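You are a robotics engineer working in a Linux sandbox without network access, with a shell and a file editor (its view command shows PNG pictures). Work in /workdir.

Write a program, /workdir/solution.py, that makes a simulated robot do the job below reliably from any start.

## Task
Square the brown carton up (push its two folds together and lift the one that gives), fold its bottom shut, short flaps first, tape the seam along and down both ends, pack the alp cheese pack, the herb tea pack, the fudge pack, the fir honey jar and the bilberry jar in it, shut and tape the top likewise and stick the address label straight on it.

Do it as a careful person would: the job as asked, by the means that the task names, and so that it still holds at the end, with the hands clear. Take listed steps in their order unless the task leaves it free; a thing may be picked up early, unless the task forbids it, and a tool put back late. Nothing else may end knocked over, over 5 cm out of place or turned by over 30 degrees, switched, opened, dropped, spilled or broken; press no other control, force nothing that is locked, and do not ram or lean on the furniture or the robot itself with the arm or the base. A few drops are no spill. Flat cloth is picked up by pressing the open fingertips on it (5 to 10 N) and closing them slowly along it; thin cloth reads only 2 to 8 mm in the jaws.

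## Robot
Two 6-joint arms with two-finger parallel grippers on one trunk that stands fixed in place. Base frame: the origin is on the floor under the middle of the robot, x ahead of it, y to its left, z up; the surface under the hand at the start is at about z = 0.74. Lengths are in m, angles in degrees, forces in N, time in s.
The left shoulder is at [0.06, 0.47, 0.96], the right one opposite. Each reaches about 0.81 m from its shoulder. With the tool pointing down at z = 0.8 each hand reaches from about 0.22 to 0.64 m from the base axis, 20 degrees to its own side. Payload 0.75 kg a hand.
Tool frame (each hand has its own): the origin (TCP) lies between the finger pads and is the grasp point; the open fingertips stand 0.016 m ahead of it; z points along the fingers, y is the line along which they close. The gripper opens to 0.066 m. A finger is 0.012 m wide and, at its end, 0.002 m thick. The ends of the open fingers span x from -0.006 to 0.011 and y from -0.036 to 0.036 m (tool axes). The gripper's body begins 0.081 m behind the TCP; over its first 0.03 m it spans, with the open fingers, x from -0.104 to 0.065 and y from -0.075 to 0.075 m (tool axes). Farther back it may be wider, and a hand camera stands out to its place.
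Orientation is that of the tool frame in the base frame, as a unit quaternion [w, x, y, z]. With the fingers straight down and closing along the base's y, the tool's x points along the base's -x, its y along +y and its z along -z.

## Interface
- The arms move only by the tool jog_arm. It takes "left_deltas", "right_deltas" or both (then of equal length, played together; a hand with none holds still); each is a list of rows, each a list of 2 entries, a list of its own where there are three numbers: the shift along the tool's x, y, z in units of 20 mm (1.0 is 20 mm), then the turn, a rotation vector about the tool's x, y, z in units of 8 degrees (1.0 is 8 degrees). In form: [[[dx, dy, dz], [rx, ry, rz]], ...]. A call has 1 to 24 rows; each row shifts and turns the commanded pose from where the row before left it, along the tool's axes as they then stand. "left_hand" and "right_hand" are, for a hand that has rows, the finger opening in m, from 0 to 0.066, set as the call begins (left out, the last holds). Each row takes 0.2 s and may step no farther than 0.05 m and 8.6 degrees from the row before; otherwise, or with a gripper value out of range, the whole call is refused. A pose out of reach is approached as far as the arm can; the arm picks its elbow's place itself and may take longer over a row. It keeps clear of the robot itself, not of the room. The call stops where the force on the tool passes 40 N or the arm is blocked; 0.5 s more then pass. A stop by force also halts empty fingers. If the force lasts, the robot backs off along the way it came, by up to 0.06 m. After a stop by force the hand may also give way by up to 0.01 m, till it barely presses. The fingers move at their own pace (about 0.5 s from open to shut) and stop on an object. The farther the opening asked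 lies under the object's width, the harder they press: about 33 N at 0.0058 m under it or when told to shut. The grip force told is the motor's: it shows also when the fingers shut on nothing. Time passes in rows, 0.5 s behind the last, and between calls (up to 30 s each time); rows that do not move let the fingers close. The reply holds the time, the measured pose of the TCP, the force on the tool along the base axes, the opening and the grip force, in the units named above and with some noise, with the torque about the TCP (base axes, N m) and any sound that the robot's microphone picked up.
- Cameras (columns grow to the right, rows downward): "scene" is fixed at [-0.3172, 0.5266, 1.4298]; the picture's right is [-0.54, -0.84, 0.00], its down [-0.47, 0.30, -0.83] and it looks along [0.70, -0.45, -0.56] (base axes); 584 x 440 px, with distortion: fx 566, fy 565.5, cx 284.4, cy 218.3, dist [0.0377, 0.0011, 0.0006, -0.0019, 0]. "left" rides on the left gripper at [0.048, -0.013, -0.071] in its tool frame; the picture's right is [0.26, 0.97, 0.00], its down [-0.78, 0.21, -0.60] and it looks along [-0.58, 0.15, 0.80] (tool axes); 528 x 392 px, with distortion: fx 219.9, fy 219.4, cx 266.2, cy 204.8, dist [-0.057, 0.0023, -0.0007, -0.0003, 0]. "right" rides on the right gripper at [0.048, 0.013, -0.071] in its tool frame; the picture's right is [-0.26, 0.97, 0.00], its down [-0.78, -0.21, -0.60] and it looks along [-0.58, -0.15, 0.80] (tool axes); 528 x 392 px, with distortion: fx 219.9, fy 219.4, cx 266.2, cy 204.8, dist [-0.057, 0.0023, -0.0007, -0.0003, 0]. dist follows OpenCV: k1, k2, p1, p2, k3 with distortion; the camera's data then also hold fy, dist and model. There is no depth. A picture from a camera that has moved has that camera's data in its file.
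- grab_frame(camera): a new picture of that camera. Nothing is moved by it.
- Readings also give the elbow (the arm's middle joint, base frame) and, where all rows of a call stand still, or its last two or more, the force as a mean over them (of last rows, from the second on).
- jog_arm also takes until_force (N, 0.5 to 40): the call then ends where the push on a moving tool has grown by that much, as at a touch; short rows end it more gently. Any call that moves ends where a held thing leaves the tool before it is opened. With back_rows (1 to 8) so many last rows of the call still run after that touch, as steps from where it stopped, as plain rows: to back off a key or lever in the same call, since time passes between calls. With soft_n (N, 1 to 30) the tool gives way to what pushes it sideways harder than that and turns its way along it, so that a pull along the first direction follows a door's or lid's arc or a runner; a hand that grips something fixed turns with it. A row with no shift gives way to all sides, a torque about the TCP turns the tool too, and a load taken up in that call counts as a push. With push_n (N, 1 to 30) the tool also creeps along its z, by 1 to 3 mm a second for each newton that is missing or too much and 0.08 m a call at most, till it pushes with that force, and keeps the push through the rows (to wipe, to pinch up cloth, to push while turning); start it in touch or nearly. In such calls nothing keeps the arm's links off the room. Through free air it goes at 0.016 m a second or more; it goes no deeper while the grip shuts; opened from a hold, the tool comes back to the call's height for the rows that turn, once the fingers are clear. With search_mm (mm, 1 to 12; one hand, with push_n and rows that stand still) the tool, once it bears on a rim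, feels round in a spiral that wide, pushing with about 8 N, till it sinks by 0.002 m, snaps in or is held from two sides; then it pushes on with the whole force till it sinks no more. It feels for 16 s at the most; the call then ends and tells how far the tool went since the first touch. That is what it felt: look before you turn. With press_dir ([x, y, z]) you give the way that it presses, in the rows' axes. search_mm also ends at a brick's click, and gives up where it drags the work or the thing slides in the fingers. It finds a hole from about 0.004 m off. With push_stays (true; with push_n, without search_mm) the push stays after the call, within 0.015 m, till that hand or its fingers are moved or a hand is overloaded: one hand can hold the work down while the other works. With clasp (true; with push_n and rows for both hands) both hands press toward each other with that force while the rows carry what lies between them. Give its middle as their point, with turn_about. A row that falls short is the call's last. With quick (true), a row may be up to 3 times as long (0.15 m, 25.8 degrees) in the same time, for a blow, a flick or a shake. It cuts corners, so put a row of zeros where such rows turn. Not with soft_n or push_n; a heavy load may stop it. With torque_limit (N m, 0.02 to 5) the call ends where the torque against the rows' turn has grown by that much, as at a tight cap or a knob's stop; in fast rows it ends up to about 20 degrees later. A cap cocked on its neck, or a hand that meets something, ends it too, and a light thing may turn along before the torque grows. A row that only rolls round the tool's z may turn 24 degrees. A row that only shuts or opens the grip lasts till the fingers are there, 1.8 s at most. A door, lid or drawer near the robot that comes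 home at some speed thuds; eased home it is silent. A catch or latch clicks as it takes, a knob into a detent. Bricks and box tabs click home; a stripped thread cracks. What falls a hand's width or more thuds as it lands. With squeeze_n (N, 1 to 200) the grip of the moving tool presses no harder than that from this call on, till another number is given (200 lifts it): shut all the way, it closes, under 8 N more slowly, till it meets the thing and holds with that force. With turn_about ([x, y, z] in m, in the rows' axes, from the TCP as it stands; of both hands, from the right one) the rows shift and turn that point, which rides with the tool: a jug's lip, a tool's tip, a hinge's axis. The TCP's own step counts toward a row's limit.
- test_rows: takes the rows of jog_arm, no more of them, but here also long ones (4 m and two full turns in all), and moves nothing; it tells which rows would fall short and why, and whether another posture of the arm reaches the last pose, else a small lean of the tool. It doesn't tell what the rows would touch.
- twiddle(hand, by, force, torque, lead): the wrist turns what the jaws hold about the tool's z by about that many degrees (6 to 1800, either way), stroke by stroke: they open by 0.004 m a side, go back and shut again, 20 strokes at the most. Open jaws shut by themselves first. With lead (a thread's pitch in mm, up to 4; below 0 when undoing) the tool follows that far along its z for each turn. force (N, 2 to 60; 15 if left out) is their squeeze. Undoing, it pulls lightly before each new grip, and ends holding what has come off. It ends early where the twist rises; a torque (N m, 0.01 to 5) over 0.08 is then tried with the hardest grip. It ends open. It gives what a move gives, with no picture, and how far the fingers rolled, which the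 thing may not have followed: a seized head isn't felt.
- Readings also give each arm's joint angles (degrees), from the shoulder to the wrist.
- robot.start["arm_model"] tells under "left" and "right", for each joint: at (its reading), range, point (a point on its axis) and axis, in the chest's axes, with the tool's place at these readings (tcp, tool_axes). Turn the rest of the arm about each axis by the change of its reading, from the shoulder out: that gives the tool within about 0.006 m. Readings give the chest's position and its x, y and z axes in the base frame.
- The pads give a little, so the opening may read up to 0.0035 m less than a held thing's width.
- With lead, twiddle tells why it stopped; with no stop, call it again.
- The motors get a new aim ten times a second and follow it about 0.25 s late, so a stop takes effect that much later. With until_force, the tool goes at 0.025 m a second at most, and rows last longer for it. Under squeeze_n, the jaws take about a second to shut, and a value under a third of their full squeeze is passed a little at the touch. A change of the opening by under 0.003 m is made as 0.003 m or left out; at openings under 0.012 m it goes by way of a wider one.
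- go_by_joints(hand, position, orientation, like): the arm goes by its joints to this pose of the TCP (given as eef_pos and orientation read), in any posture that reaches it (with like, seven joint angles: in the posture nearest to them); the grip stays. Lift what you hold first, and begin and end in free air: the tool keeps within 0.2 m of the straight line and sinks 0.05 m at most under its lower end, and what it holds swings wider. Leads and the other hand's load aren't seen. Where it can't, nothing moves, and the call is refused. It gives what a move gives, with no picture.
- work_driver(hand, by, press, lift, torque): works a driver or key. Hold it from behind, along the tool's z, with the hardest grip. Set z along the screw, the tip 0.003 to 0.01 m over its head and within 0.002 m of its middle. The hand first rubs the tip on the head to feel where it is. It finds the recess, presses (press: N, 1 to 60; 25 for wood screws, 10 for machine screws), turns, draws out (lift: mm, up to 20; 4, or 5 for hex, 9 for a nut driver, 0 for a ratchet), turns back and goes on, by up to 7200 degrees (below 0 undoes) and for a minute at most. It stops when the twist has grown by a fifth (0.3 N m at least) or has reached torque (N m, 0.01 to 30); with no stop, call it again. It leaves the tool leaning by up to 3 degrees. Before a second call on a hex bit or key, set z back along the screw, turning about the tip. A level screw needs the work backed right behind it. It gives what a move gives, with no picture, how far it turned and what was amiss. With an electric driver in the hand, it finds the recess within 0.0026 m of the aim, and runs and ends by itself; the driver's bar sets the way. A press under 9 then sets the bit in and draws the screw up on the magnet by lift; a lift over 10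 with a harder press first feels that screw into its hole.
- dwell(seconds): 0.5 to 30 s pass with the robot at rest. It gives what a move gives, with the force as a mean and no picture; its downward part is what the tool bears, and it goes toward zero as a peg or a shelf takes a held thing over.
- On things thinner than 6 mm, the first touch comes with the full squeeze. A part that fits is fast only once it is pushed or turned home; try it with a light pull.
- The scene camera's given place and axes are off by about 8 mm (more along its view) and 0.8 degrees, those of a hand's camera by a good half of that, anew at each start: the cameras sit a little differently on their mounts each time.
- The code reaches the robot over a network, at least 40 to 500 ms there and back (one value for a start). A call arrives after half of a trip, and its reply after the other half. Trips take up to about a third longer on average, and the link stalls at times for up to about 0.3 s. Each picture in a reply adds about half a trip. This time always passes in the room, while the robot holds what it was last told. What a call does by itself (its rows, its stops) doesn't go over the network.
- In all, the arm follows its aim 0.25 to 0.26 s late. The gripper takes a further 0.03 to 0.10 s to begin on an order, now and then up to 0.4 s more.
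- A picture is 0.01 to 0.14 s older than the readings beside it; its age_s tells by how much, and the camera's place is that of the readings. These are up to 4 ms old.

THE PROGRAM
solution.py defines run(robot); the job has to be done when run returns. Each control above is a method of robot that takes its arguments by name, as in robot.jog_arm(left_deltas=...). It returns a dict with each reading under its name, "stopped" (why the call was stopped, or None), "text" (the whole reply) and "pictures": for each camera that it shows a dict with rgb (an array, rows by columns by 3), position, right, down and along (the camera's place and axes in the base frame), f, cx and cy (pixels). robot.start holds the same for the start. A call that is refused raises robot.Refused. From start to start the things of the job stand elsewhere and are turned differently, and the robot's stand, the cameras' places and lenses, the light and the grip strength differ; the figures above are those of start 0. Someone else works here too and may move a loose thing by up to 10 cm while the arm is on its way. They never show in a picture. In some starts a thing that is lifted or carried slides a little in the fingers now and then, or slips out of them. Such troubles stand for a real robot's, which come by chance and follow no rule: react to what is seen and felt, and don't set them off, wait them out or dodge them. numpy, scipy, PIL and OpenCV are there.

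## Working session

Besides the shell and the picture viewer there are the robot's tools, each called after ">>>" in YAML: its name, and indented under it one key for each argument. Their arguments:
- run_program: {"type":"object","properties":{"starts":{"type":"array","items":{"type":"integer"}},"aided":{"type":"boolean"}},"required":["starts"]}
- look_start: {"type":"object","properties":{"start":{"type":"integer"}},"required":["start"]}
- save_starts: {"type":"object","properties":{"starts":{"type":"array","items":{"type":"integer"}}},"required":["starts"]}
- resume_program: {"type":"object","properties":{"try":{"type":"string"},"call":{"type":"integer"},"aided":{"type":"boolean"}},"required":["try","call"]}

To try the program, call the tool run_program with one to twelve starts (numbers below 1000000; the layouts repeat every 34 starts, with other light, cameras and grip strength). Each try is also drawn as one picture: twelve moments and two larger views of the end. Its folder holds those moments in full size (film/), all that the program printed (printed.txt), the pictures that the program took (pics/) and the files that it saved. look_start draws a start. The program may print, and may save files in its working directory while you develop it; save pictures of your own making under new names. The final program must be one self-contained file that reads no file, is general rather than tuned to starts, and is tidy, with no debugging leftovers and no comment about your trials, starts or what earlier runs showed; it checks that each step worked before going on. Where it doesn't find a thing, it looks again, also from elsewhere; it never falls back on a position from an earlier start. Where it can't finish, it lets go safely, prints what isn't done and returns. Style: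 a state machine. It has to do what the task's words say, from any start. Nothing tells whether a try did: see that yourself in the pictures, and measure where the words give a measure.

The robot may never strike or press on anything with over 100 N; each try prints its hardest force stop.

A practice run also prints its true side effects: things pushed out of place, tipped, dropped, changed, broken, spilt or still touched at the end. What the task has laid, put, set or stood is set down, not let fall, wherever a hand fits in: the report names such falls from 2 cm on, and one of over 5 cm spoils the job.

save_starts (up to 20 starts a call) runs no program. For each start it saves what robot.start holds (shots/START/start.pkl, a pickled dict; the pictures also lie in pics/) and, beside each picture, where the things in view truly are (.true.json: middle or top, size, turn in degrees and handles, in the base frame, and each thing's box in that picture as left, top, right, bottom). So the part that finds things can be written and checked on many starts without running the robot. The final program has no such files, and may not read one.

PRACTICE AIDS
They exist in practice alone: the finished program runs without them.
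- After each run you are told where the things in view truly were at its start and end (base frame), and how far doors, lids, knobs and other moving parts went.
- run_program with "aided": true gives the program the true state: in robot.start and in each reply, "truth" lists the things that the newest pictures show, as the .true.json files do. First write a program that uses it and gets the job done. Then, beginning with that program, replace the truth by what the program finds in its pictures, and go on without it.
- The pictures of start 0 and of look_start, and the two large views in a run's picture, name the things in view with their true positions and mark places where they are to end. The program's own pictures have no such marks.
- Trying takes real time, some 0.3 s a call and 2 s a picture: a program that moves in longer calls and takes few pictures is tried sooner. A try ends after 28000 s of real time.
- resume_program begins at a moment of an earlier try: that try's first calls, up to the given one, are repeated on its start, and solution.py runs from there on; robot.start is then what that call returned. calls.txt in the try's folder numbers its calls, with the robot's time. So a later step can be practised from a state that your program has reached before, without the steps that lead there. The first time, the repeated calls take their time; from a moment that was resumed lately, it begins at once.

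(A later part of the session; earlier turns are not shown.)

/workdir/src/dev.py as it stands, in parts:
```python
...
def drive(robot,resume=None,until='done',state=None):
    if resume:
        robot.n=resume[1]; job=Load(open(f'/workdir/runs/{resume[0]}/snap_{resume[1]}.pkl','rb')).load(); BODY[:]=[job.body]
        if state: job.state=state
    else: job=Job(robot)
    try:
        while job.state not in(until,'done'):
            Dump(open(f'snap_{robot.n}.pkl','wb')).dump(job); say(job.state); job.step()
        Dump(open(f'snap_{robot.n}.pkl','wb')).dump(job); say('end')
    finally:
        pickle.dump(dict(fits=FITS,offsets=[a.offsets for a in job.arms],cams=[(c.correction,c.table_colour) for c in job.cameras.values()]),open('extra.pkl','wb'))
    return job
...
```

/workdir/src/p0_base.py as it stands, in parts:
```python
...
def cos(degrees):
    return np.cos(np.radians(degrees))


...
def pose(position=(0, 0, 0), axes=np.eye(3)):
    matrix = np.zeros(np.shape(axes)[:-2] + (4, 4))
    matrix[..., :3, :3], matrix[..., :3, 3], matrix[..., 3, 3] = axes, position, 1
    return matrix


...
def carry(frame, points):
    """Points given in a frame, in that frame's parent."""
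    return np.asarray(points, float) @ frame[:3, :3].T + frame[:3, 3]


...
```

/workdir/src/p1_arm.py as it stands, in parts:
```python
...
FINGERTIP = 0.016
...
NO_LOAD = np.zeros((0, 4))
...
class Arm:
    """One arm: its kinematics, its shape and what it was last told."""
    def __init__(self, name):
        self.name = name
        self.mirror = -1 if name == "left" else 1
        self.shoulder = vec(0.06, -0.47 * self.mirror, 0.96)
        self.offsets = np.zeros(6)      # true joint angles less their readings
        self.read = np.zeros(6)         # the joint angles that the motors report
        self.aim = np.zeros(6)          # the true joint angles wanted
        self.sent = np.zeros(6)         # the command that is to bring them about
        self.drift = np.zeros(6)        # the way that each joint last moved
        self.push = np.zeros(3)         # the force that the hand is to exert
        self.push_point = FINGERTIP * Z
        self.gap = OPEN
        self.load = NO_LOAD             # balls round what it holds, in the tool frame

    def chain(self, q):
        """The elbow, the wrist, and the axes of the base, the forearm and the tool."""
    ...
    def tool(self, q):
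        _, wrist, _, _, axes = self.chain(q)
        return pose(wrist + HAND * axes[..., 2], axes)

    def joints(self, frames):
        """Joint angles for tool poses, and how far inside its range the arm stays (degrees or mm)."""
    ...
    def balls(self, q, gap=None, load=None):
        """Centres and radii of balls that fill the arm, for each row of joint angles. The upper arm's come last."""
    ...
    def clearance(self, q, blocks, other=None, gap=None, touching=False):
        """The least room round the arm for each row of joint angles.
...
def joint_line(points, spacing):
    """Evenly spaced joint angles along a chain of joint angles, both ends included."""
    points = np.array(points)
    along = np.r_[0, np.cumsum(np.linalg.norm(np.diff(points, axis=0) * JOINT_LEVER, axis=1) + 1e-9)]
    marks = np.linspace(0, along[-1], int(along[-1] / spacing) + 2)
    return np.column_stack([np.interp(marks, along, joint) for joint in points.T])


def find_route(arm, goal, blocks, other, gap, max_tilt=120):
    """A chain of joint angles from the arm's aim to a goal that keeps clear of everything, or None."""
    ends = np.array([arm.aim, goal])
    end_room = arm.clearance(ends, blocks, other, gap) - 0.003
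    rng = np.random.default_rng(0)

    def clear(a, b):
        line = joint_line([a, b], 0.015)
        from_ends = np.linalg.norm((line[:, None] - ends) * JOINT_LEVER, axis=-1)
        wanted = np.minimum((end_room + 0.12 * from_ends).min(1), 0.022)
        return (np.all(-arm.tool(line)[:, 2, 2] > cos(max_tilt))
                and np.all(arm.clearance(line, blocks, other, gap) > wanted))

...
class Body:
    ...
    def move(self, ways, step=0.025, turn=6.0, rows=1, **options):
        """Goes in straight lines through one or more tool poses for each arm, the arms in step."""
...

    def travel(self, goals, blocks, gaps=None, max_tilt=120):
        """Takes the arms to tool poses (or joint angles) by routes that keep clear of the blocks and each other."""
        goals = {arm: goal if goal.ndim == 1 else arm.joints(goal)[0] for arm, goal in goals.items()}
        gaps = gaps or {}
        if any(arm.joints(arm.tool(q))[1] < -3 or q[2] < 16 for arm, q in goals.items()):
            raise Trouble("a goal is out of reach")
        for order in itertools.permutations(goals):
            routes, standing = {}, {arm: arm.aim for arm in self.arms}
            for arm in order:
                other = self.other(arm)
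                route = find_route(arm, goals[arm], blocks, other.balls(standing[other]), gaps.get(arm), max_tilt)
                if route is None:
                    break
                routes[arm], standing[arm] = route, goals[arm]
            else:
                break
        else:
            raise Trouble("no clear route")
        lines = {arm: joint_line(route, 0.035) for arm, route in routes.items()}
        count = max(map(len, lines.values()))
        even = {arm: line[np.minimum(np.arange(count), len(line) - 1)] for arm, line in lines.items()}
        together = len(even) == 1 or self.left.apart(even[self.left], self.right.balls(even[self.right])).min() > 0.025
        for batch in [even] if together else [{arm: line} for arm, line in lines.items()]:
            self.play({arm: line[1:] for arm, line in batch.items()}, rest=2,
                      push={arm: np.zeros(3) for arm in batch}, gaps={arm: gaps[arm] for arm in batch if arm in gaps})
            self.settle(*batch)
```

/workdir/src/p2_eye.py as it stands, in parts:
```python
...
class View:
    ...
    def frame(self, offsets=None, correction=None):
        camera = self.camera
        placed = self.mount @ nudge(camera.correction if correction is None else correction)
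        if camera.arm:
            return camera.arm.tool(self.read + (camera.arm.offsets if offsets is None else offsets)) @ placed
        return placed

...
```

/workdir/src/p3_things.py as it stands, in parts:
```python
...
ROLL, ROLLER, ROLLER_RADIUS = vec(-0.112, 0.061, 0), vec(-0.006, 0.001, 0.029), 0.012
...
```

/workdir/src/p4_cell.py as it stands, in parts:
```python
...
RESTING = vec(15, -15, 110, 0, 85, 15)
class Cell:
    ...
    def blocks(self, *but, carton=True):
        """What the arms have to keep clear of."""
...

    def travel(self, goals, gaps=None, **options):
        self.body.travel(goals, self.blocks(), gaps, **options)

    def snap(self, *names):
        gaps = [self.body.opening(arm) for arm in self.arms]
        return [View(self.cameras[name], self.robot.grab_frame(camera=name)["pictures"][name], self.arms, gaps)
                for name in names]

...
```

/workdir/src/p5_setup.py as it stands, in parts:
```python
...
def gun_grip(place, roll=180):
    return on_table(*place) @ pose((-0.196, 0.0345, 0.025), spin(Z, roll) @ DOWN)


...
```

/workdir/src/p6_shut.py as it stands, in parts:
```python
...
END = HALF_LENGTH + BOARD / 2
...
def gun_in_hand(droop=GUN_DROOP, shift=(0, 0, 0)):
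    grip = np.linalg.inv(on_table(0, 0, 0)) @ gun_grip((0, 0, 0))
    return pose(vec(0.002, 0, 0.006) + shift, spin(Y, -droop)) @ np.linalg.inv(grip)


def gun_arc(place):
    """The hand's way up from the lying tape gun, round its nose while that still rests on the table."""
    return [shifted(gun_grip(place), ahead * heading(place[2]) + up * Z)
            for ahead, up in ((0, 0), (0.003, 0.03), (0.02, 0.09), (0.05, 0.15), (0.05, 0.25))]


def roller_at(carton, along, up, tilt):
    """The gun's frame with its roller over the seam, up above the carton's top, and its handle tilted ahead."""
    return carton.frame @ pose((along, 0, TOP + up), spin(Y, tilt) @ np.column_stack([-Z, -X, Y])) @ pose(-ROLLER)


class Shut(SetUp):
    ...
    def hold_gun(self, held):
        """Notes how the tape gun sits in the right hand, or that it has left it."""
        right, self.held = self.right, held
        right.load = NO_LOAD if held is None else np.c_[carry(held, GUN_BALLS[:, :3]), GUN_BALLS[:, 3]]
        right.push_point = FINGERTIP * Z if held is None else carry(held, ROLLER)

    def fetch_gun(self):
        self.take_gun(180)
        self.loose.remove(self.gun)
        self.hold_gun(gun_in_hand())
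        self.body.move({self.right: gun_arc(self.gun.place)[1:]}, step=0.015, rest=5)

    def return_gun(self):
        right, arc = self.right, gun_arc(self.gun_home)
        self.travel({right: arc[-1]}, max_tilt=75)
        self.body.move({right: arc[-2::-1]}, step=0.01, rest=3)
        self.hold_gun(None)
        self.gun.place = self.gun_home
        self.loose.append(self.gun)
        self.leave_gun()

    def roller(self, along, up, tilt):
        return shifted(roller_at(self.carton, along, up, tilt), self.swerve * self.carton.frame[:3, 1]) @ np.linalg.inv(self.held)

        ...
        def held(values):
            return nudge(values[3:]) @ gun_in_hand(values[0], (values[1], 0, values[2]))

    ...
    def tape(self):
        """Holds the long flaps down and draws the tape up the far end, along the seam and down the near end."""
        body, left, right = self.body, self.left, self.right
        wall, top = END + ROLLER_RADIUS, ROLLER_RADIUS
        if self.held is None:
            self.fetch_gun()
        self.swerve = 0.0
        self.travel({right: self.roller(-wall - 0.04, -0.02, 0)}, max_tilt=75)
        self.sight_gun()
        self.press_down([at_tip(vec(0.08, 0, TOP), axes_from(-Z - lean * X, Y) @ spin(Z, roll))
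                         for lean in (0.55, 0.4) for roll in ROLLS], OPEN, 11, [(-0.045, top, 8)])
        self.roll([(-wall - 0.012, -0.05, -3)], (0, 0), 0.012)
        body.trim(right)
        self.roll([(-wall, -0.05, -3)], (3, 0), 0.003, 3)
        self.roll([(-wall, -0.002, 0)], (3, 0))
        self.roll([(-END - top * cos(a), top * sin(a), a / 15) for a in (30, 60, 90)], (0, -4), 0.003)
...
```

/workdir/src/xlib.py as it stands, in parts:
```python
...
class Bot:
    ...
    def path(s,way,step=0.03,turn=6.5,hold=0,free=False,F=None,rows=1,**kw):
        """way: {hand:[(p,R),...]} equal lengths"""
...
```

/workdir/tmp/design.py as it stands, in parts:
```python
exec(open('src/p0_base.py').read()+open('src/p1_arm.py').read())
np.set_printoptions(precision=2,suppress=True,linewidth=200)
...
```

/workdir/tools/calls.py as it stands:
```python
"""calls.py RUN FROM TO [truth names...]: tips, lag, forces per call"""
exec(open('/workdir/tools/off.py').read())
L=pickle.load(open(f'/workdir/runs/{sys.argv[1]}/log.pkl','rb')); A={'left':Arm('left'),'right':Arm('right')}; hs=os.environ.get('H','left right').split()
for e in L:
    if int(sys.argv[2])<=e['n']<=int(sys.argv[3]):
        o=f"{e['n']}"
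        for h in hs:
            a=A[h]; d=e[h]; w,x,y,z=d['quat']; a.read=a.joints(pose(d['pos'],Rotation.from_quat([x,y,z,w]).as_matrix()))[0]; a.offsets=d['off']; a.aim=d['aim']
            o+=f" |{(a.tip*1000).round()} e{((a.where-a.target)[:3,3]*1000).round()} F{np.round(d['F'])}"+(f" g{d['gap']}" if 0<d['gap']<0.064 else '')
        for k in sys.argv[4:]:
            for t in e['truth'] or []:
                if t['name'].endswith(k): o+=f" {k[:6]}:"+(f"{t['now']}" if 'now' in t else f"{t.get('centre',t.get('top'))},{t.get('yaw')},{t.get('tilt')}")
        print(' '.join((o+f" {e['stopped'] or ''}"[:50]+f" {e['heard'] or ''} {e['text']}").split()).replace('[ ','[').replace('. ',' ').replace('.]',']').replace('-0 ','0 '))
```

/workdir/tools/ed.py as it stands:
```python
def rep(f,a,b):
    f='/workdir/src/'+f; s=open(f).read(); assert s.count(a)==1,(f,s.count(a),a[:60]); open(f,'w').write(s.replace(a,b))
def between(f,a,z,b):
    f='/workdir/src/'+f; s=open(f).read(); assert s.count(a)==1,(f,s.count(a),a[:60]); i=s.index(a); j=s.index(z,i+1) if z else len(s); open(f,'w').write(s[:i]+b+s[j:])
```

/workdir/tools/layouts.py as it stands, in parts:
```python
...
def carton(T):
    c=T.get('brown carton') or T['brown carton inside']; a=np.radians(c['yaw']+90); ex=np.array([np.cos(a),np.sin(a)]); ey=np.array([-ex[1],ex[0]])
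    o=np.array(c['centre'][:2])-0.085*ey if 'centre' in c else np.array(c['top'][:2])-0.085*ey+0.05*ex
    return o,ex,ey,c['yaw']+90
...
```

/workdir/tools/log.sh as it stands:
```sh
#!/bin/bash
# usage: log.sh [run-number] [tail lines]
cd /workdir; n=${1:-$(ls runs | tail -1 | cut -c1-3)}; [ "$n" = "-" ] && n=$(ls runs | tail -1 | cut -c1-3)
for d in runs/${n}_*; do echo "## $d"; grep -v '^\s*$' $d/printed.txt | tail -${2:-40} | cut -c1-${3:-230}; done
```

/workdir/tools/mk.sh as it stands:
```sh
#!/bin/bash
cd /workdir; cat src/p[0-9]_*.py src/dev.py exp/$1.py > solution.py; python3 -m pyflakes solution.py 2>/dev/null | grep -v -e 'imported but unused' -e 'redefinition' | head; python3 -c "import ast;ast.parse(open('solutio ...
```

```bash
cd /workdir; sed -n 205,241p src/xlib.py; for f in e20 e21 e24 e25; do echo "#### $f"; cat exp/$f.py; done; bash tools/log.sh 058 40 260 | tail -60
```

```text
def flap_tip(c,B,end,side,th,r,off=0.0,gap=0.002):
    """fingertip place on a flap. end: -1 bottom, +1 top; side: outward unit vector in box axes"""
    side=A(*side); long_=abs(side[2])>0.5; up=end*X
    H=up*(0.056 if long_ else 0.052)+side*(0.08675 if long_ else 0.12175); t=np.radians(th)
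    d=-np.sin(t)*side+np.cos(t)*up; n=np.cos(t)*side+np.sin(t)*up
    return c+B@(H+r*d+(gap+0.007*abs(np.cos(t)))*n+off*(Y if long_ else Z))
def gun_pose(t,g):
    """gun axes for travel along t, tilted by g toward t"""
    up=np.cos(np.radians(g))*Z+np.sin(np.radians(g))*t; y=-(np.cos(np.radians(g))*t-np.sin(np.radians(g))*Z)
    return np.column_stack([-up,y,np.cross(-up,y)])

def vhand(h,c,B,pitch,up,back=0.0,al=35.6,w=0.066,wc=0.02):
    """hand with a box corner in its open jaws; up: +1 camera toward the box's top"""
    s=-SIDE[h]; ca,sa=np.cos(np.radians(al)),np.sin(np.radians(al)); d=s*A(0,ca,sa); e=s*A(0,sa,-ca)
    p=A(wc,0,0)+s*A(0,0.1235,0.0885)-d*(ca*sa*w-back)+e*w*(ca*ca-sa*sa)/2
    R=frame_x(-d,up*X); R=rot(np.cross(d,X),pitch)@R
    return tip(c+B@p,B@R)
def solve(h,poses,flip):
    q=ik(h,*poses[0],flip=flip)[0]; Q=[]; M=[]
    for p,R in poses:
        q,m=ik(h,p,R,q); Q.append(q); M.append(min(m,abs(q[4])-5))
    return np.array(Q),min(M)
def turn_path(c0,B0,sgn,mid,az_mid,c1,az1,pitch=35):
    d0=B0@unit((0,0.1235,0.0885)); az0=np.degrees(np.arctan2(d0[1],d0[0])); out=[]
    for k in np.linspace(0,1,6): out.append((c0+(mid-c0)*A(k*k,k*k,k),Rz((az_mid-az0)*k*k)@B0,-pitch*(1-0.5*k)))
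    Bm=out[-1][1]; d=Rz(az_mid)@X
    for t in np.arange(6,181,6): out.append((mid,rot(d,sgn*t)@Bm,-0.5*pitch*np.cos(np.radians(t))))
    Be=out[-1][1]
    for k in np.linspace(0,1,7)[1:]: j=1-(1-k)**2; out.append((mid+(c1-mid)*A(j,j,k),Rz((az1-az_mid)*j)@Be,pitch*(0.5+0.5*k)))
    return out

BOT=[]
def run(robot):
    try: main(robot)
    except Exception as e:
        import traceback; print('EXC',repr(e)[:200],[f.lineno for f in traceback.extract_tb(e.__traceback__)])
    BOT[0].save()
#### e20
def main(robot):
    b=Bot(robot,DQ1).resume('034_start1',214); b.pic('scene','right'); c,B=box_true(b); box_show(b)
    UP={'left':1,'right':1}; FL={'left':0,'right':0}; AL={'left':52,'right':45}
    hand=lambda h,c,B,p,back=0: vhand(h,c,B,p,UP[h],back,AL[h])
    b.jgo({'right':ik('right',A(0.4,-0.42,1.1),DOWN)[0]})
    pre={h:ik(h,hand(h,c,B,-35,0.06)[0]+0.06*Z,hand(h,c,B,-35)[1],flip=FL[h])[0] for h in SIDE}
    b.jgo({'left':np.r_[30,-5,100,pre['left'][3:]],'right':np.r_[0,0,80,pre['right'][3:]]},left_hand=0.05,right_hand=0.05)
    b.jgo(pre); b.both(*[hand(h,c,B,-35,0.02) for h in SIDE],hold=1); b.pic('scene','left','right'); box_show(b)
    def F(B,f): d=B@unit((0,0.1235,0.0885)); return {'left':-f*d,'right':f*d}
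    b.both(*[hand(h,c,B,-35) for h in SIDE],rows=8,hold=2,F=F(B,7)); b.show('clasp'); box_show(b)
    P=turn_path(c,B,1,A(0.37,-0.03,0.97),90,A(0.37,-0.02,0.806),90)
    for a,e in((1,2),(2,6),(6,16),(16,26),(26,36),(36,41),(41,42)):
        b.path({h:[hand(h,*p) for p in P[a:e]] for h in SIDE},step=0.015,F=F(P[e-1][1],7),hold=1); b.pic('scene'); c,B=box_true(b); print(e,(c-P[e-1][0]).round(3),np.degrees(Rot.from_matrix(B@P[e-1][1].T).as_rotvec()).round(),b.force('left').round(),b.force('right').round())
    c,B,p=P[-1]; c=c-0.007*Z
    b.both(*[hand(h,c,B,p) for h in SIDE],rows=4,hold=2); b.both(*[hand(h,c,B,p,0.01) for h in SIDE],rows=6,F=F(B,0)); b.both(*[hand(h,c,B,p,0.06) for h in SIDE]); b.pic('scene','left','right'); box_show(b)
#### e21
def main(robot):
    b=Bot(robot,DQ1).resume('037_start1',224); b.pic('scene','right','left'); c,B=box_true(b)
    AL={'left':52,'right':45}
    hand=lambda h,c,B,p,back=0: vhand(h,c,B,p,1,back,AL[h])
    def F(B,f): d=B@unit((0,0.1235,0.0885)); return {'left':-f*d,'right':f*d}
    b.stay(hold=3,left_hand=0.066,right_hand=0.066)
    b.both(*[hand(h,c,B,-35) for h in SIDE],rows=10,hold=2,F=F(B,13))
    P=turn_path(c,B,1,A(0.37,-0.03,0.97),90,A(0.37,-0.02,0.804),90)
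    for a,e in((1,6),(6,21),(21,36),(36,42)):
        b.path({h:[hand(h,*p) for p in P[a:e]] for h in SIDE},step=0.015,F=F(P[a][1],13),hold=1); b.pic('scene'); c,B=box_true(b); print(e,(c-P[e-1][0]).round(3),np.degrees(Rot.from_matrix(B@P[e-1][1].T).as_rotvec()).round(),b.force('left').round(),b.force('right').round(),[b.r[h+'_finger_force'] for h in SIDE])
    b.lax=1; c,B,p=P[-1]; c=c-0.007*Z
    b.both(*[hand(h,c,B,p) for h in SIDE],rows=4,hold=2); b.both(*[hand(h,c,B,p,0.005) for h in SIDE],rows=6,F=F(B,0)); b.both(*[hand(h,c,B,p,0.06) for h in SIDE]); b.pic('scene','left','right'); box_show(b)
    c,B=box_true(b); b.lax=0
    b.path({h:[(b.aim(h)[0]+0.12*Z+0.03*Y*-SIDE[h],b.aim(h)[1])] for h in SIDE})
    def pinch(c,B,up=0): return c+B@A(0.11+up,0.12175,0),frame(-Z,B[:,1])
    q=ik('left',*pinch(c,B,0.08),flip=0)[0]; b.jgo({'left':q,'right':ik('right',A(0.3,-0.3,1.05),DOWN)[0]},left_hand=0.04)
    b.go('left',*pinch(c,B),hold=1,step=0.015); b.grip('left',0)
    az=np.degrees(np.arctan2(B[1,1],B[0,1])); c1=A(0.375,-0.03,c[2])
    b.path({'left':[pinch(c+(c1-c)*k,Rz((140-az)*k)@B,0.002) for k in np.linspace(0.1,1,10)]},hold=2); b.grip('left',0.04); b.by('left',0.08*Z); b.pic('scene','left','right'); box_show(b)
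    c,B=box_true(b); u,v=B[:,1],B[:,2]; print(v)
    sd={'left':-1,'right':1}; Rt={'left':frame(-Z-0.5*u,-v),'right':frame(-Z,v)}
    def f(th,up=0,r=0.06): return [tip(flap_tip(c,B,1,sd[h]*Z,th,r,0.0,-0.016)+up*Z,Rt[h]) for h in SIDE]
    b.jgo({h:ik(h,*p,flip=0)[0] for h,p in zip(SIDE,f(10,0.08))},left_hand=0,right_hand=0); b.both(*f(10),hold=1)
    for top in(-40,-80):
        b.path({h:[f(t)[i] for t in (-10,-40,top)] for i,h in enumerate(SIDE)},step=0.015,hold=15); b.pic('scene'); box_show(b); print(b.force('left').round(),b.force('right').round())
        b.path({h:[f(t)[i] for t in (-40,-10,10)] for i,h in enumerate(SIDE)},step=0.015,hold=2); b.pic('scene'); box_show(b)
    b.both(*f(10,0.08)); b.pic('scene','left','right')
#### e24
def lab(b,tag):
    t=[t for t in b.last_truth() if t['name']=='address label']
    print(tag,b.n,[[v for k,v in x.items() if k not in('name','box')] for x in t],'tip',b.tipat('right').round(3),b.force('right').round(),b.r['right_finger_gap'],b.r.get('heard'))
def main(robot):
    b=Bot(robot,DQ1).resume('034_start1',214)
    def tool(az,pitch,sg=1): return Rz(az)@Ry(pitch)@frame(X,sg*Z)
    e=A(0.347,-0.431,0.815); az=-65; d0=Rz(az)@X
    R=max((tool(az,35,s) for s in(1,-1)),key=lambda R:-abs(ik('right',*tip(e,R),flip=0)[0][5]))
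    b.jgo({'right':ik('right',A(0.3,-0.4,1.05),DOWN,flip=0)[0]})
    q,m=ik('right',*tip(e-0.03*d0+0.1*Z,R),flip=0); print(q,m)
    b.jgo({'right':q},right_hand=0.03); b.go('right',*tip(e-0.035*d0,R),hold=1); b.pic('right'); lab(b,'pre')
    b.go('right',*tip(e,R),step=0.008,hold=1); b.pic('right'); lab(b,'in')
    b.grip('right',0); b.pic('right'); lab(b,'shut'); b.lax=1
    for d in((0,0,0.01),(0.003,0,0.025),(0.01,0,0.045),(0.025,0,0.07),(0.04,0,0.1),(0.04,0,0.16)):
        b.go('right',*tip(e+A(*d),R),step=0.006,hold=1); b.pic('right'); lab(b,d)
    b.pic('scene')
#### e25
def lab(b,tag):
    t=[t for t in b.last_truth() if t['name']=='address label']
    print(tag,b.n,[[v for k,v in x.items() if k not in('name','box','size')] for x in t],'tip',b.tipat('right').round(3),b.force('right').round(),b.force('left').round(),b.r['right_finger_gap'],b.r.get('heard'))
def main(robot):
    b=Bot(robot,DQ1).resume('042_start1',235); b.pic('scene'); c,B=box_true(b); box_show(b)
    u=unit(B[:,1]*A(1,1,0)); l=np.cross(Z,u); azu=np.degrees(np.arctan2(u[1],u[0])); c=A(c[0],c[1],0.941); print(azu)
    sg=np.sign(b.aim('right')[1][2,1])
    def tool(az,pitch): return Rz(az)@Ry(pitch)@frame(X,sg*Z)
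    m=c+0.04*l; e=m-0.046*u+0.019*l; R=tool(azu-65,20); print('want',m)
    q,mm=ik('right',*tip(e+0.09*Z,R),flip=0); print(q,mm,b.qt['right'])
    b.by('right',0.08*Z)
    ql=ik('left',*look_pose('left',(0.27,0.08,1.09),m,-Z),flip=0); print(ql)
    b.jgo({'right':q,'left':ql[0]},left_hand=0.066); b.pic('left','scene'); lab(b,'above'); b.lax=1
    for z in(0.06,0.04,0.025,0.012,0.006):
        b.go('right',*tip(e+z*Z,R),step=0.006,hold=1); b.pic('left'); lab(b,z)
    RL=lean(35,90); p=m+0.035*u
    b.jgo({'left':ik('left',*tip(p+0.06*Z,RL),flip=0)[0]},left_hand=0); b.go('left',*tip(p+0.003*Z,RL),step=0.01,hold=2,F={'left':(0,0,-8)}); b.pic('scene'); lab(b,'pressed')
    b.grip('right',0.012); b.pic('right'); lab(b,'open')
    for k in(0.015,0.03,0.06):
        b.go('right',*tip(e+0.008*Z-k*unit(R[:,2]*A(1,1,0)),R),step=0.005,hold=1); b.pic('right'); lab(b,k)
    b.go('right',*tip(e+0.05*Z-0.1*unit(R[:,2]*A(1,1,0)),R))
    b.go('left',*tip(p+0.06*Z,RL),rows=6,F={'left':(0,0,0)}); b.jgo({'left':ql[0]},left_hand=0.066); b.pic('left','scene'); lab(b,'end')
[189 316s] (-0.14750000000000002, -0.05, -3) true [-148 4 -50] own [-148 2 -56] axis [0.01 1 -0.01] box [341 -60 881] 148 up 1.000 [90, 90] F [-4 -5 -4] [-4 2 31]
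[193 319s] (-0.1355, -0.05, -3) true [-137 2 -45] own [-136 1 -51] axis [0.01 1 -0.02] box [341 -60 881] 148 up 1.000 [90, 90] F [-3 -6 -3] [-5 2 30]
[195 321s] (-0.1355, -0.05, -3) true [-137 3 -49] own [-125 3 -50] axis [0.04 1 -0.01] box [341 -59 881] 148 up 1.000 [90, 90] F [-8 -5 -2] [-4 1 31] rip
[197 323s] (-0.1355, -0.002, 0) true [-136 4 -3] own [-122 3 -4] axis [0.04 1 -0.01] box [341 -59 882] 148 up 1.000 [90, 90] F [-4 -1 -8] [-2 0 31] rip
[199 328s] (np.float64(-0.1235), np.float64(0.012), 10.0) true [-134 8 4] own [-126 11 -0] axis [-0.01 1 -0.01] box [341 -59 881] 148 up 1.000 [90, 90] F [-3 -7 -1] [-4 1 30]
[202 334s] (0, 0.012, 15) true [-13 10 16] own [-7 6 11] axis [0.01 1 -0.01] box [341 -59 881] 148 up 1.000 [90, 90] F [-1 4 0] [-4 -0 29]
[211 354s] (0.1215, 0.012, 38) true [119 12 16] own [122 0 7] axis [0.03 1 -0 ] box [339 -60 881] 147 up 1.000 [90, 90] F [-4 4 -0] [-0 -1 22] rip
[213 359s] (0.1405, -0.003, 50) true [138 13 3] own [140 0 -7] axis [0.02 1 0 ] box [339 -60 881] 147 up 1.000 [90, 90] F [1 -1 -2] [-1 -1 22]
[215 360s] (0.1355, -0.01, 52) true [138 12 -12] own [130 5 -10] axis [0 1 0.01] box [339 -60 881] 147 up 1.000 [90, 90] F [6 -1 -2] [-2 -1 21] rip
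[217 362s] (0.1355, -0.035, 52) true [138 15 -36] own [124 7 -30] axis [-0 1 0.02] box [339 -60 881] 147 up 1.000 [90, 90] F [7 0 -1] [-2 1 23]
[219 364s] (0.1355, -0.06, 52) true [137 14 -60] own [124 6 -54] axis [-0.01 1 0.02] box [339 -60 881] 147 up 1.000 [90, 90] F [6 -1 -1] [-1 -1 23]
[221 366s] (0.14550000000000002, -0.06, 52) true [157 6 -69] own [142 -2 -62] axis [0 1 -0.01] box [339 -60 881] 147 up 1.000 [90, 90] F [-5 4 -4] [-0 -1 24]
[223 367s] (0.1605, -0.055, 52) true [172 4 -64] own [157 -3 -57] axis [-0 1 -0.02] box [339 -60 881] 147 up 1.000 [90, 90] F [-6 6 -4] [-1 -0 23]
[225 369s] (0.1605, -0.01, 52) true [174 7 -27] own [161 -2 -21] axis [-0 1 -0] box [339 -60 881] 147 up 1.000 [90, 90] F [-0 0 -7] [-0 -1 22]
[227 371s] (0.1605, 0.05, 50) true [177 6 32] own [164 -1 38] axis [-0 1 -0.01] box [339 -60 881] 147 up 1.000 [90, 90] F [5 -3 -2] [-1 -0 23]
[229 375s] (0, 0.09, 20) true [13 3 88] own [4 1 86] axis [-0.01 1 -0.01] box [339 -60 881] 147 up 1.000 [90, 90] F [1 -0 -7] [-1 -1 23] snap
[230 377s] return_gun
[236 396s] end
calls 236 real 529s cpu 27s
## runs/058_start8
[72 116s] flat [0.367 -0.168 5.334] 0.96
[72 116s] dict_values([(0, 35, -20, 180), (0.018, 0, 0, 0)])
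[76 121s] confirm carton [0.001 0.001] 0.92 289
[82 128s] table [0 0 0.002] [0 0 0.001]
[84 132s] ahead 0.0007408870985668216 -0.001678740483377984 [0.399 -0.34 0.757]
[88 138s] lag -0.0009 30.4
[99 164s] true_up
[103 167s] box [0.355 -0.105 0.828] az 95 sh 91 [-0 0 0 -0] sup 0.91 | true [0.36 -0.104 0.829] az 95 up 0.00 bW90 lW90 rW90
[103 167s] box [0.355 -0.105 0.828] az 95 sh 91 [-0 0 0 -0] sup 0.91 | true [0.36 -0.104 0.829] az 95 up 0.00 bW90 lW90 rW90
[103 167s] stand_up
[109 178s] confirm carton [0.002 -0 ] 0.82 362
[119 199s] fold_short_flaps
[123 203s] box [0.346 -0.056 0.882] az 145 sh 88 [1 1 0 -1] sup 0.77 | true [0.35 -0.056 0.881] az 145 up -1.00 bW92 lW88 rW88
[123 203s] dict_values([(0, 8, 50, 180), (0, 8, 25, 270)]) 2.8
[128 211s] confirm carton [-0.001 -0 ] 0.58 367
[134 229s] held [0.354 -0.058 0.881] az 145 up -1.00 bW92 lB145 lW88 rB139 rW88 [array([3., 5., 1]), array([-2., 0., 1])]
[140 238s] box [0.349 -0.059 0.882] az 145 sh 89 [87 1 85 -0] sup 0.74 | true [0.353 -0.058 0.881] az 145 up -1.00 bT2 bW92 lB88 lW88 rB83 rW88
[140 238s] fold_long_flaps
[144 241s] box [0.349 -0.06 0.882] az 145 sh 88 [86 1 85 -1] sup 0.75 | true [0.353 -0.058 0.881] az 145 up -1.00 bT2 bW92 lB88 lW88 rB83 rW88
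[144 241s] dict_values([(0.025, 18, -25, 225), (-0.025, 8, 25, 180)]) 3.68
[149 252s] confirm carton [-0 -0.001] 0.7 492
[154 267s] held [0.348 -0.058 0.881] az 148 up -1.00 bB90 bW88 fB90 lB90 lW92 rB90 rW92 [array([3., 4., 2]), array([2., -1., -0])]
[160 272s] box [0.344 -0.059 0.882] az 148 sh 92 [90 54 90 54] sup 0.90 | true [0.348 -0.057 0.881] az 148 up -1.00 bB52 bW88 fB52 lB89 lW92 rB89 rW92
[160 272s] dict_values([(0, 28, -25, 135), (0, 18, 25, 225)]) 0.63
[164 278s] confirm carton [-0 0] 0.86 333
[169 296s] held [0.346 -0.058 0.881] az 148 up -1.00 bB90 bW88 fB90 lB90 lW92 rB90 rW92 [array([1., 1., 0]), array([-1., -1., 0])]
[175 303s] box [0.344 -0.06 0.882] az 148 sh 91 [90 54 90 55] sup 0.90 | true [0.349 -0.058 0.881] az 148 up -1.00 bB53 bW89 fB53 lB88 lW91 rB88 rW91
[175 303s] tape
[178 306s] thing tape gun [0.6 -0.53 -13.58] [0.77 0.75] ([0.471, -0.443, 0.769], -14.0)
[182 311s] confirm tape gun [-0.001 -0 ] 0.74 519
[195 338s] box [0.343 -0.06 0.882] az 148 sh 92 [90 55 90 55] sup 0.88 | true [0.349 -0.058 0.881] az 148 up -1.00 bB53 bW89 fB53 lB88 lW91 rB88 rW91
[195 338s] gun [47.544 0.005 -0.006 0 -0 -0.001 0.161 -0.023 0.374] 0.65 390 true [-178 5 -20] own [-176 2 -28] axis [0 1 -0.02] box [349 -58 881] 148 up 1.000 [53, 53] F [2 2 -4] [-7 2 1]
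[201 349s] (-0.14750000000000002, -0.05, -3) true [-148 3 -46] own [-147 0 -53] axis [0 1 -0.01] box [350 -56 881] 148 up 1.000 [90, 90] F [-1 -1 -2] [-6 4 34]
[205 353s] (-0.1355, -0.05, -3) true [-137 5 -43] own [-138 1 -51] axis [0 1 -0.01] box [351 -55 881] 149 up 1.000 [90, 90] F [-4 -6 -3] [-7 4 33]
[207 354s] (-0.1355, -0.05, -3) true [-137 8 -46] own [-126 3 -49] axis [0.05 1 0.01] box [350 -55 881] 149 up 1.000 [90, 90] F [-9 -5 -3] [-5 3 34] rip
[209 357s] (-0.1355, -0.002, 0) true [-136 5 3] own [-124 3 -2] axis [0.04 1 -0 ] box [350 -55 882] 148 up 1.000 [90, 90] F [-4 -2 -6] [-5 3 33] rip
[211 362s] (np.float64(-0.1235), np.float64(0.012), 10.0) true [-130 12 9] own [-127 8 3] axis [0.01 1 0.02] box [351 -54 881] 149 up 1.000 [90, 90] F [-4 -6 0] [-7 3 30]
[214 368s] (0, 0.012, 15) true [-15 12 17] own [-11 7 10] axis [0.02 1 0.01] box [351 -54 881] 148 up 1.000 [90, 90] F [-4 6 -2] [-2 1 31]
EXC Trouble('the arm stopped: stopped in row 10 (left hand): the arm was blocked; the commanded pose is now the measured one') [('drive', 1836), ('step', 1766), ('tape', 1740), ('press_down', 1711), ('approach', 1244), ('travel', 1070), ('travel', 475), ('play
calls 216 real 467s cpu 33s
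```

```bash
cd /workdir; cat tools/ed.py; cat > tmp/e1.py <<'EOF'
import sys; sys.path.insert(0,'tools')
from ed import *
rep('src/p6_shut.py','''def roller_at(''','''def gun_turns():
    """The poses in which the tape gun is turned before it is tilted. Tipped past upright, it would swing in the jaws."""
    return [pose((0.42, -0.33, 1.06), gun_grip((0, 0, yaw))[:3, :3]) for yaw in (-60, -118)]


def roller_at(''')
rep('src/p6_shut.py','''        self.body.move({self.right: gun_arc(self.gun.place)[1:]}, step=0.015, rest=5)
''','''        self.body.move({self.right: gun_arc(self.gun.place)[1:]}, step=0.015, rest=5)
        self.body.move({self.right: gun_turns()}, step=0.02, rest=0)
''')
rep('src/p6_shut.py','''        self.travel({right: arc[-1]}, max_tilt=75)
''','''        self.travel({right: gun_turns()[-1]})
        self.body.move({right: [gun_turns()[0], arc[-1]]}, step=0.02, rest=0)
''')
rep('src/p6_shut.py','''-0.02, 0)}, max_tilt=75)''','''-0.02, 0)})''')
rep('src/p1_arm.py','''def find_route(arm, goal, blocks, other, gap, max_tilt=120):''','''def find_route(arm, goal, blocks, other, gap):''')
rep('src/p1_arm.py','''        return (np.all(-arm.tool(line)[:, 2, 2] > cos(max_tilt))
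''','''        return (np.all(arm.tool(line)[:, 2, :3] @ arm.upward > cos(arm.max_tilt))
''')
rep('src/p1_arm.py','''        self.load = NO_LOAD             # balls round what it holds, in the tool frame
''','''        self.load = NO_LOAD             # balls round what it holds, in the tool frame
        self.upward, self.max_tilt = -Z, 120    # a direction in the tool frame, and how far it may tip on the way
''')
rep('src/p1_arm.py','''gaps=None, max_tilt=120):''','''gaps=None):''')
rep('src/p1_arm.py','''gaps.get(arm), max_tilt)''','''gaps.get(arm))''')
rep('src/p4_cell.py','''    def travel(self, goals, gaps=None, **options):
        self.body.travel(goals, self.blocks(), gaps, **options)''','''    def travel(self, goals, gaps=None):
        self.body.travel(goals, self.blocks(), gaps)''')
rep('src/p6_shut.py','''        right.push_point = FINGERTIP * Z if held is None else carry(held, ROLLER)
''','''        right.push_point = FINGERTIP * Z if held is None else carry(held, ROLLER)
        right.upward, right.max_tilt = (-Z, 120) if held is None else (held[:3, 2], 96)
''')
rep('src/dev.py','''BODY[:]=[job.body]
''','''BODY[:]=[job.body]
        for a in job.arms:
            for k,v in Arm(a.name).__dict__.items(): a.__dict__.setdefault(k,v)
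''')
EOF
python3 tmp/e1.py; cat > tmp/t1.py <<'EOF'
import sys; sys.path.insert(0,'/workdir/tools')
from off import *
j=snap('058_start4',164)
for a in j.arms: a.upward,a.max_tilt=-Z,120
j.loose.remove(j.gun); j.hold_gun(gun_in_hand()); r=j.right
way=[gun_arc(j.gun.place)[-1]]+gun_turns()
F=np.concatenate([between(a,b,np.linspace(0,1,6)) for a,b in zip(way,way[1:])]); q,m=r.joints(F); print(m.round(), r.clearance(q,j.blocks()).round(3)); print(q[[0,5,11]].round())
wall=END+ROLLER_RADIUS
for x,y,z in (0.35,-0.06,0.882),(0.42,-0.06,0.882),(0.35,-0.09,0.882),(0.35,0.05,0.882),(0.35,0,0.797),(0.42,0,0.797),(0.42,-0.06,0.797),(0.35,0.06,0.797):
    j.carton.frame[:3,3]=x,y,z; j.carton.upper[:]=90,53,90,53; j.carton.lower[:]=0 if z>0.85 else 90; r.aim=q[-1]
    g,mm=r.joints(j.roller(-wall-0.04,-0.02,0)); t=time.time(); R=find_route(r,g,j.blocks(),j.left.balls(RESTING),None)
    print(x,y,z,g.round(),round(mm),R is not None and len(R),round(time.time()-t,1),r.clearance(joint_line([r.aim,g],0.03),j.blocks()).min().round(3),(r.tool(joint_line([r.aim,g],0.03))[:,2,:3]@r.upward).min().round(2),
      [round(r.joints(j.roller(*s))[1]) for s in ((-wall,-0.05,-3),(-wall,0,0),(0,0.012,20),(END,0.012,48),(wall,0,66),(wall,-0.06,66),(wall,-0.06,80))])
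EOF
python3 tmp/t1.py
```

```text
def rep(f,a,b):
    f='/workdir/src/'+f; s=open(f).read(); assert s.count(a)==1,(f,s.count(a),a[:60]); open(f,'w').write(s.replace(a,b))
def between(f,a,z,b):
    f='/workdir/src/'+f; s=open(f).read(); assert s.count(a)==1,(f,s.count(a),a[:60]); i=s.index(a); j=s.index(z,i+1) if z else len(s); open(f,'w').write(s[:i]+b+s[j:])Traceback (most recent call last):
  File "/workdir/tmp/e1.py", line 3, in <module>
    rep('src/p6_shut.py','''def roller_at(''','''def gun_turns():
    ~~~^^^^^^^^^^^^^^^^^^^^^^^^^^^^^^^^^^^^^^^^^^^^^^^^^^^^^^^^^^
        """The poses in which the tape gun is turned before it is tilted. Tipped past upright, it would swing in the jaws."""
        ^^^^^^^^^^^^^^^^^^^^^^^^^^^^^^^^^^^^^^^^^^^^^^^^^^^^^^^^^^^^^^^^^^^^^^^^^^^^^^^^^^^^^^^^^^^^^^^^^^^^^^^^^^^^^^^^^^^^^
    ...<2 lines>...
    
    
    def roller_at(''')
    ^^^^^^^^^^^^^^^^^^
  File "/workdir/tools/ed.py", line 2, in rep
    f='/workdir/src/'+f; s=open(f).read(); assert s.count(a)==1,(f,s.count(a),a[:60]); open(f,'w').write(s.replace(a,b))
                           ~~~~^^^
FileNotFoundError: [Errno 2] No such file or directory: '/workdir/src/src/p6_shut.py'
Traceback (most recent call last):
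  File "/workdir/tmp/t1.py", line 6, in <module>
    way=[gun_arc(j.gun.place)[-1]]+gun_turns()
                                   ^^^^^^^^^
NameError: name 'gun_turns' is not defined
```

```bash
cd /workdir; sed -i "s#'src/#'#g" tmp/e1.py; python3 tmp/e1.py; python3 tmp/t1.py
```

```text
[ 3. 16. 29. 32. 31. 30. 30. 30. 30. 30. 30. 30.] [0.003 0.038 0.07  0.104 0.129 0.105 0.105 0.089 0.079 0.076 0.075 0.076]
[[  18.   15.   79.    0.   86. -165.]
 [  21.    5.   84.    0.   91.  -99.]
 [  21.    5.   84.    0.   91.  -41.]]
0.35 -0.06 0.882 [ 25.  14.  71.  26.  59. -39.] 49 2 0.0 0.032 -0.0 [42, 49, 44, 39, 23, 20, 8]
0.42 -0.06 0.882 [ 21.  31.  45.  26.  69. -38.] 21 4 0.1 0.021 -0.0 [40, 29, 43, 40, 27, 24, 12]
0.35 -0.09 0.882 [ 21.  12.  74.  29.  59. -43.] 49 2 0.0 0.026 -0.0 [43, 49, 43, 41, 30, 27, 15]
0.35 0.05 0.882 [ 37.  28.  49.  16.  62. -23.] 27 2 0.0 0.032 -0.0 [41, 27, 28, -47, -70, -59, -76]
0.35 0 0.797 [ 32.  21.  77.  26.  44. -38.] 34 2 0.0 0.032 -0.0 [28, 34, 35, 22, -8, -10, -32]
0.42 0 0.797 [ 28.  35.  54.  25.  54. -38.] 31 2 0.0 -0.007 -0.0 [33, 36, 33, 24, 4, 0, -19]
0.42 -0.06 0.797 [ 21.  29.  65.  31.  53. -47.] 37 2 0.0 -0.007 -0.0 [37, 41, 28, 38, 22, 16, 2]
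0.35 0.06 0.797 [ 38.  28.  65.  19.  46. -28.] 36 2 0.0 0.032 -0.0 [30, 36, 41, -30, -66, -63, -90]
```

```bash
cd /workdir; bash tools/mk.sh r
```

```text
(no output)
```

>>> resume_program:
  try: "058_start4"
  call: 164
  aided: true

```text
start 4: the program ran to its end; ended at 308 s after 21 calls; force stops 0; side effects: w tape gun is still touched; picture: runs/061_start4/film.png
truly, at the start (base frame, m): brown carton middle [0.271, 0.074, 0.742], turned -78.0 degrees; alp cheese pack middle [0.249, 0.256, 0.761], turned 179.0 degrees; brown carton inside top [0.222, 0.064, 0.828], turned -78.0 degrees; herb tea pack middle [0.317, 0.451, 0.762], turned -71.0 degrees; fudge pack middle [0.364, 0.299, 0.756], turned -11.0 degrees; fir honey jar middle [0.474, 0.462, 0.764], turned -168.0 degrees; bilberry jar middle [0.515, 0.333, 0.764], turned -174.0 degrees; address label middle [0.265, -0.484, 0.815], turned -121.0 degrees; brown carton back top flap middle [0.402, -0.072, 0.752], turned to 0.0 degrees (shut 90.0, open 0.0); brown carton back wall middle [0.305, -0.092, 0.752], turned to 178.0 degrees (shut 90.0, open 0.0); brown carton front top flap middle [0.368, 0.095, 0.742], turned to 0.0 degrees (shut 90.0, open 0.0); brown carton left top flap middle [0.357, 0.128, 0.749], turned to 0.0 degrees (shut 90.0, open 0.0); brown carton left wall middle [0.264, 0.109, 0.749], turned to 2.0 degrees (shut 90.0, open 0.0); brown carton back bottom flap middle [0.209, -0.112, 0.752], turned to 0.0 degrees (shut 90.0, open 0.0); brown carton left bottom flap middle [0.171, 0.089, 0.749], turned to 0.0 degrees (shut 90.0, open 0.0); leaflet middle [0.702, 0.076, 0.873], turned -95.0 degrees
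truly, at the end (base frame, m): brown carton middle [0.294, -0.135, 0.881], turned -33.0 degrees; alp cheese pack middle [0.249, 0.256, 0.761], turned 179.0 degrees; brown carton inside top [0.341, -0.062, 0.931], turned -33.0 degrees; herb tea pack middle [0.317, 0.451, 0.762], turned -71.0 degrees; fudge pack middle [0.364, 0.299, 0.756], turned -11.0 degrees; fir honey jar middle [0.474, 0.462, 0.764], turned -168.0 degrees; bilberry jar middle [0.515, 0.333, 0.764], turned -174.0 degrees; address label middle [0.265, -0.484, 0.815], turned -121.0 degrees; red tape gun middle [0.521, -0.201, 1.072], turned -122.0 degrees; brown carton back bottom flap middle [0.367, -0.017, 0.963], turned to 53.4 degrees (shut 90.0, open 0.0); brown carton front bottom flap middle [0.312, -0.106, 0.963], turned to 53.3 degrees (shut 90.0, open 0.0); brown carton right bottom flap middle [0.405, -0.105, 0.935], turned to 88.2 degrees (shut 90.0, open 0.0); brown carton left bottom flap middle [0.274, -0.018, 0.934], turned to 88.6 degrees (shut 90.0, open 0.0); brown carton back wall middle [0.386, 0.012, 0.881], turned to 89.2 degrees (shut 90.0, open 0.0); brown carton right wall middle [0.442, -0.127, 0.881], turned to 90.8 degrees (shut 90.0, open 0.0); brown carton left wall middle [0.237, 0.005, 0.881], turned to 90.8 degrees (shut 90.0, open 0.0)
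truly, parts that move: brown carton back top flap turns from 90 (shut) to 0 (open) degrees: 0 at the start, 0 to 0.4 on the way, 0.4 at the end; brown carton back wall turns from 90 (shut) to 0 (open) degrees: 178 at the start, 89.2 to 178 on the way, 89.2 at the end; brown carton front top flap turns from 90 (shut) to 0 (open) degrees: 0 at the start, 0 to 1.5 on the way, 1.5 at the end; brown carton left top flap turns from 90 (shut) to 0 (open) degrees: 0 at the start, 0 to 0 on the way, 0 at the end; brown carton left wall turns from 90 (shut) to 0 (open) degrees: 2 at the start, 2 to 90.8 on the way, 90.8 at the end; brown carton back bottom flap turns from 90 (shut) to 0 (open) degrees: 0 at the start, 0 to 53.4 on the way, 53.4 at the end; brown carton left bottom flap turns from 90 (shut) to 0 (open) degrees: 0 at the start, 0 to 88.6 on the way, 88.6 at the end; brown carton front bottom flap turns from 90 (shut) to 0 (open) degrees: 53.3 at the start, 53.3 to 53.3 on the way, 53.3 at the end
```

```bash
cd /workdir; bash tools/log.sh - 40 260; python3 tools/calls.py 061_start4 168 186 | cut -c1-220
```

```text
## runs/061_start4
[164 273s] tape
[167 276s] thing tape gun [0.622 -0.362 2.868] [0.78 0.8 ] ([0.465, -0.32, 0.769], 3.0)
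[171 281s] confirm tape gun [-0.001 -0 ] 0.57 570
[185 308s] box [0.344 -0.057 0.882] az 148 sh 91 [90 54 90 56] sup 0.82 | true [0.34 -0.061 0.881] az 147 up -1.00 bB53 bW89 fB53 lB89 lW91 rB88 rW91
[185 308s] gun [44.609 0.001 -0 0 0 -0 -0.014 0.04 0.005] 0.01 296 true [-180 87 13] own [-178 5 -23] axis [0 0.87 0.49] box [340 -61 881] 147 up 1.000 [53, 53] F [1 3 -6] [-7 2 2]
EXC Trouble('the tape gun does not show in the hand') [('drive', 1857), ('step', 1785), ('tape', 1750), ('sight_gun', 1713)]
calls 185 real 44s cpu 2s
168 |[350 53 1133] e[2 3 3] F[3 -3 0] |[418 -335 836] e[-5 3 -3] F[2 2 1] g0.0549
172 |[350 53 1134] e[2 3 4] F[2 -2 1] |[429 -339 840] e[4 -1 1] F[0 0 -2] g0.0549
173 |[350 53 1134] e[2 3 4] F[2 -2 1] |[424 -338 840] e[0 -1 1] F[4 3 -1] g0.0549
174 |[350 53 1135] e[2 3 4] F[3 -3 0] |[426 -337 755] e[2 1 6] F[1 0 2] g0.0549
175 |[350 54 1135] e[2 4 5] F[3 -3 0] |[427 -337 754] e[2 1 5] F[-2 -1 6] g0.0217
176 |[349 54 1136] e[2 4 6] F[2 -2 0] |[473 -335 995] e[-1 1 -4] F[0 1 -7] g0.0217
177 |[349 54 1136] e[2 4 6] F[2 -2 1] |[473 -335 995] e[0 1 -4] F[1 0 -7] g0.0217
178 |[349 54 1137] e[2 4 7] F[2 -2 0] |[417 -329 1043] e[-3 1 -1] F[3 0 -6] g0.0217
179 |[349 54 1138] e[2 4 7] F[3 -2 1] |[527 -163 1102] e[0 -3 -4] F[-6 -2 -7] g0.0217
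180 |[482 33 1072] e[-1 -3 -3] F[-2 1 1] |[527 -163 1102] e[0 -2 -3] F[-4 -3 -5] g0.0217
183 |[399 -14 1110] e[-1 -3 -3] F[5 -6 2] |[528 -162 1102] e[1 -2 -3] F[-2 -2 -6] g0.0217
```

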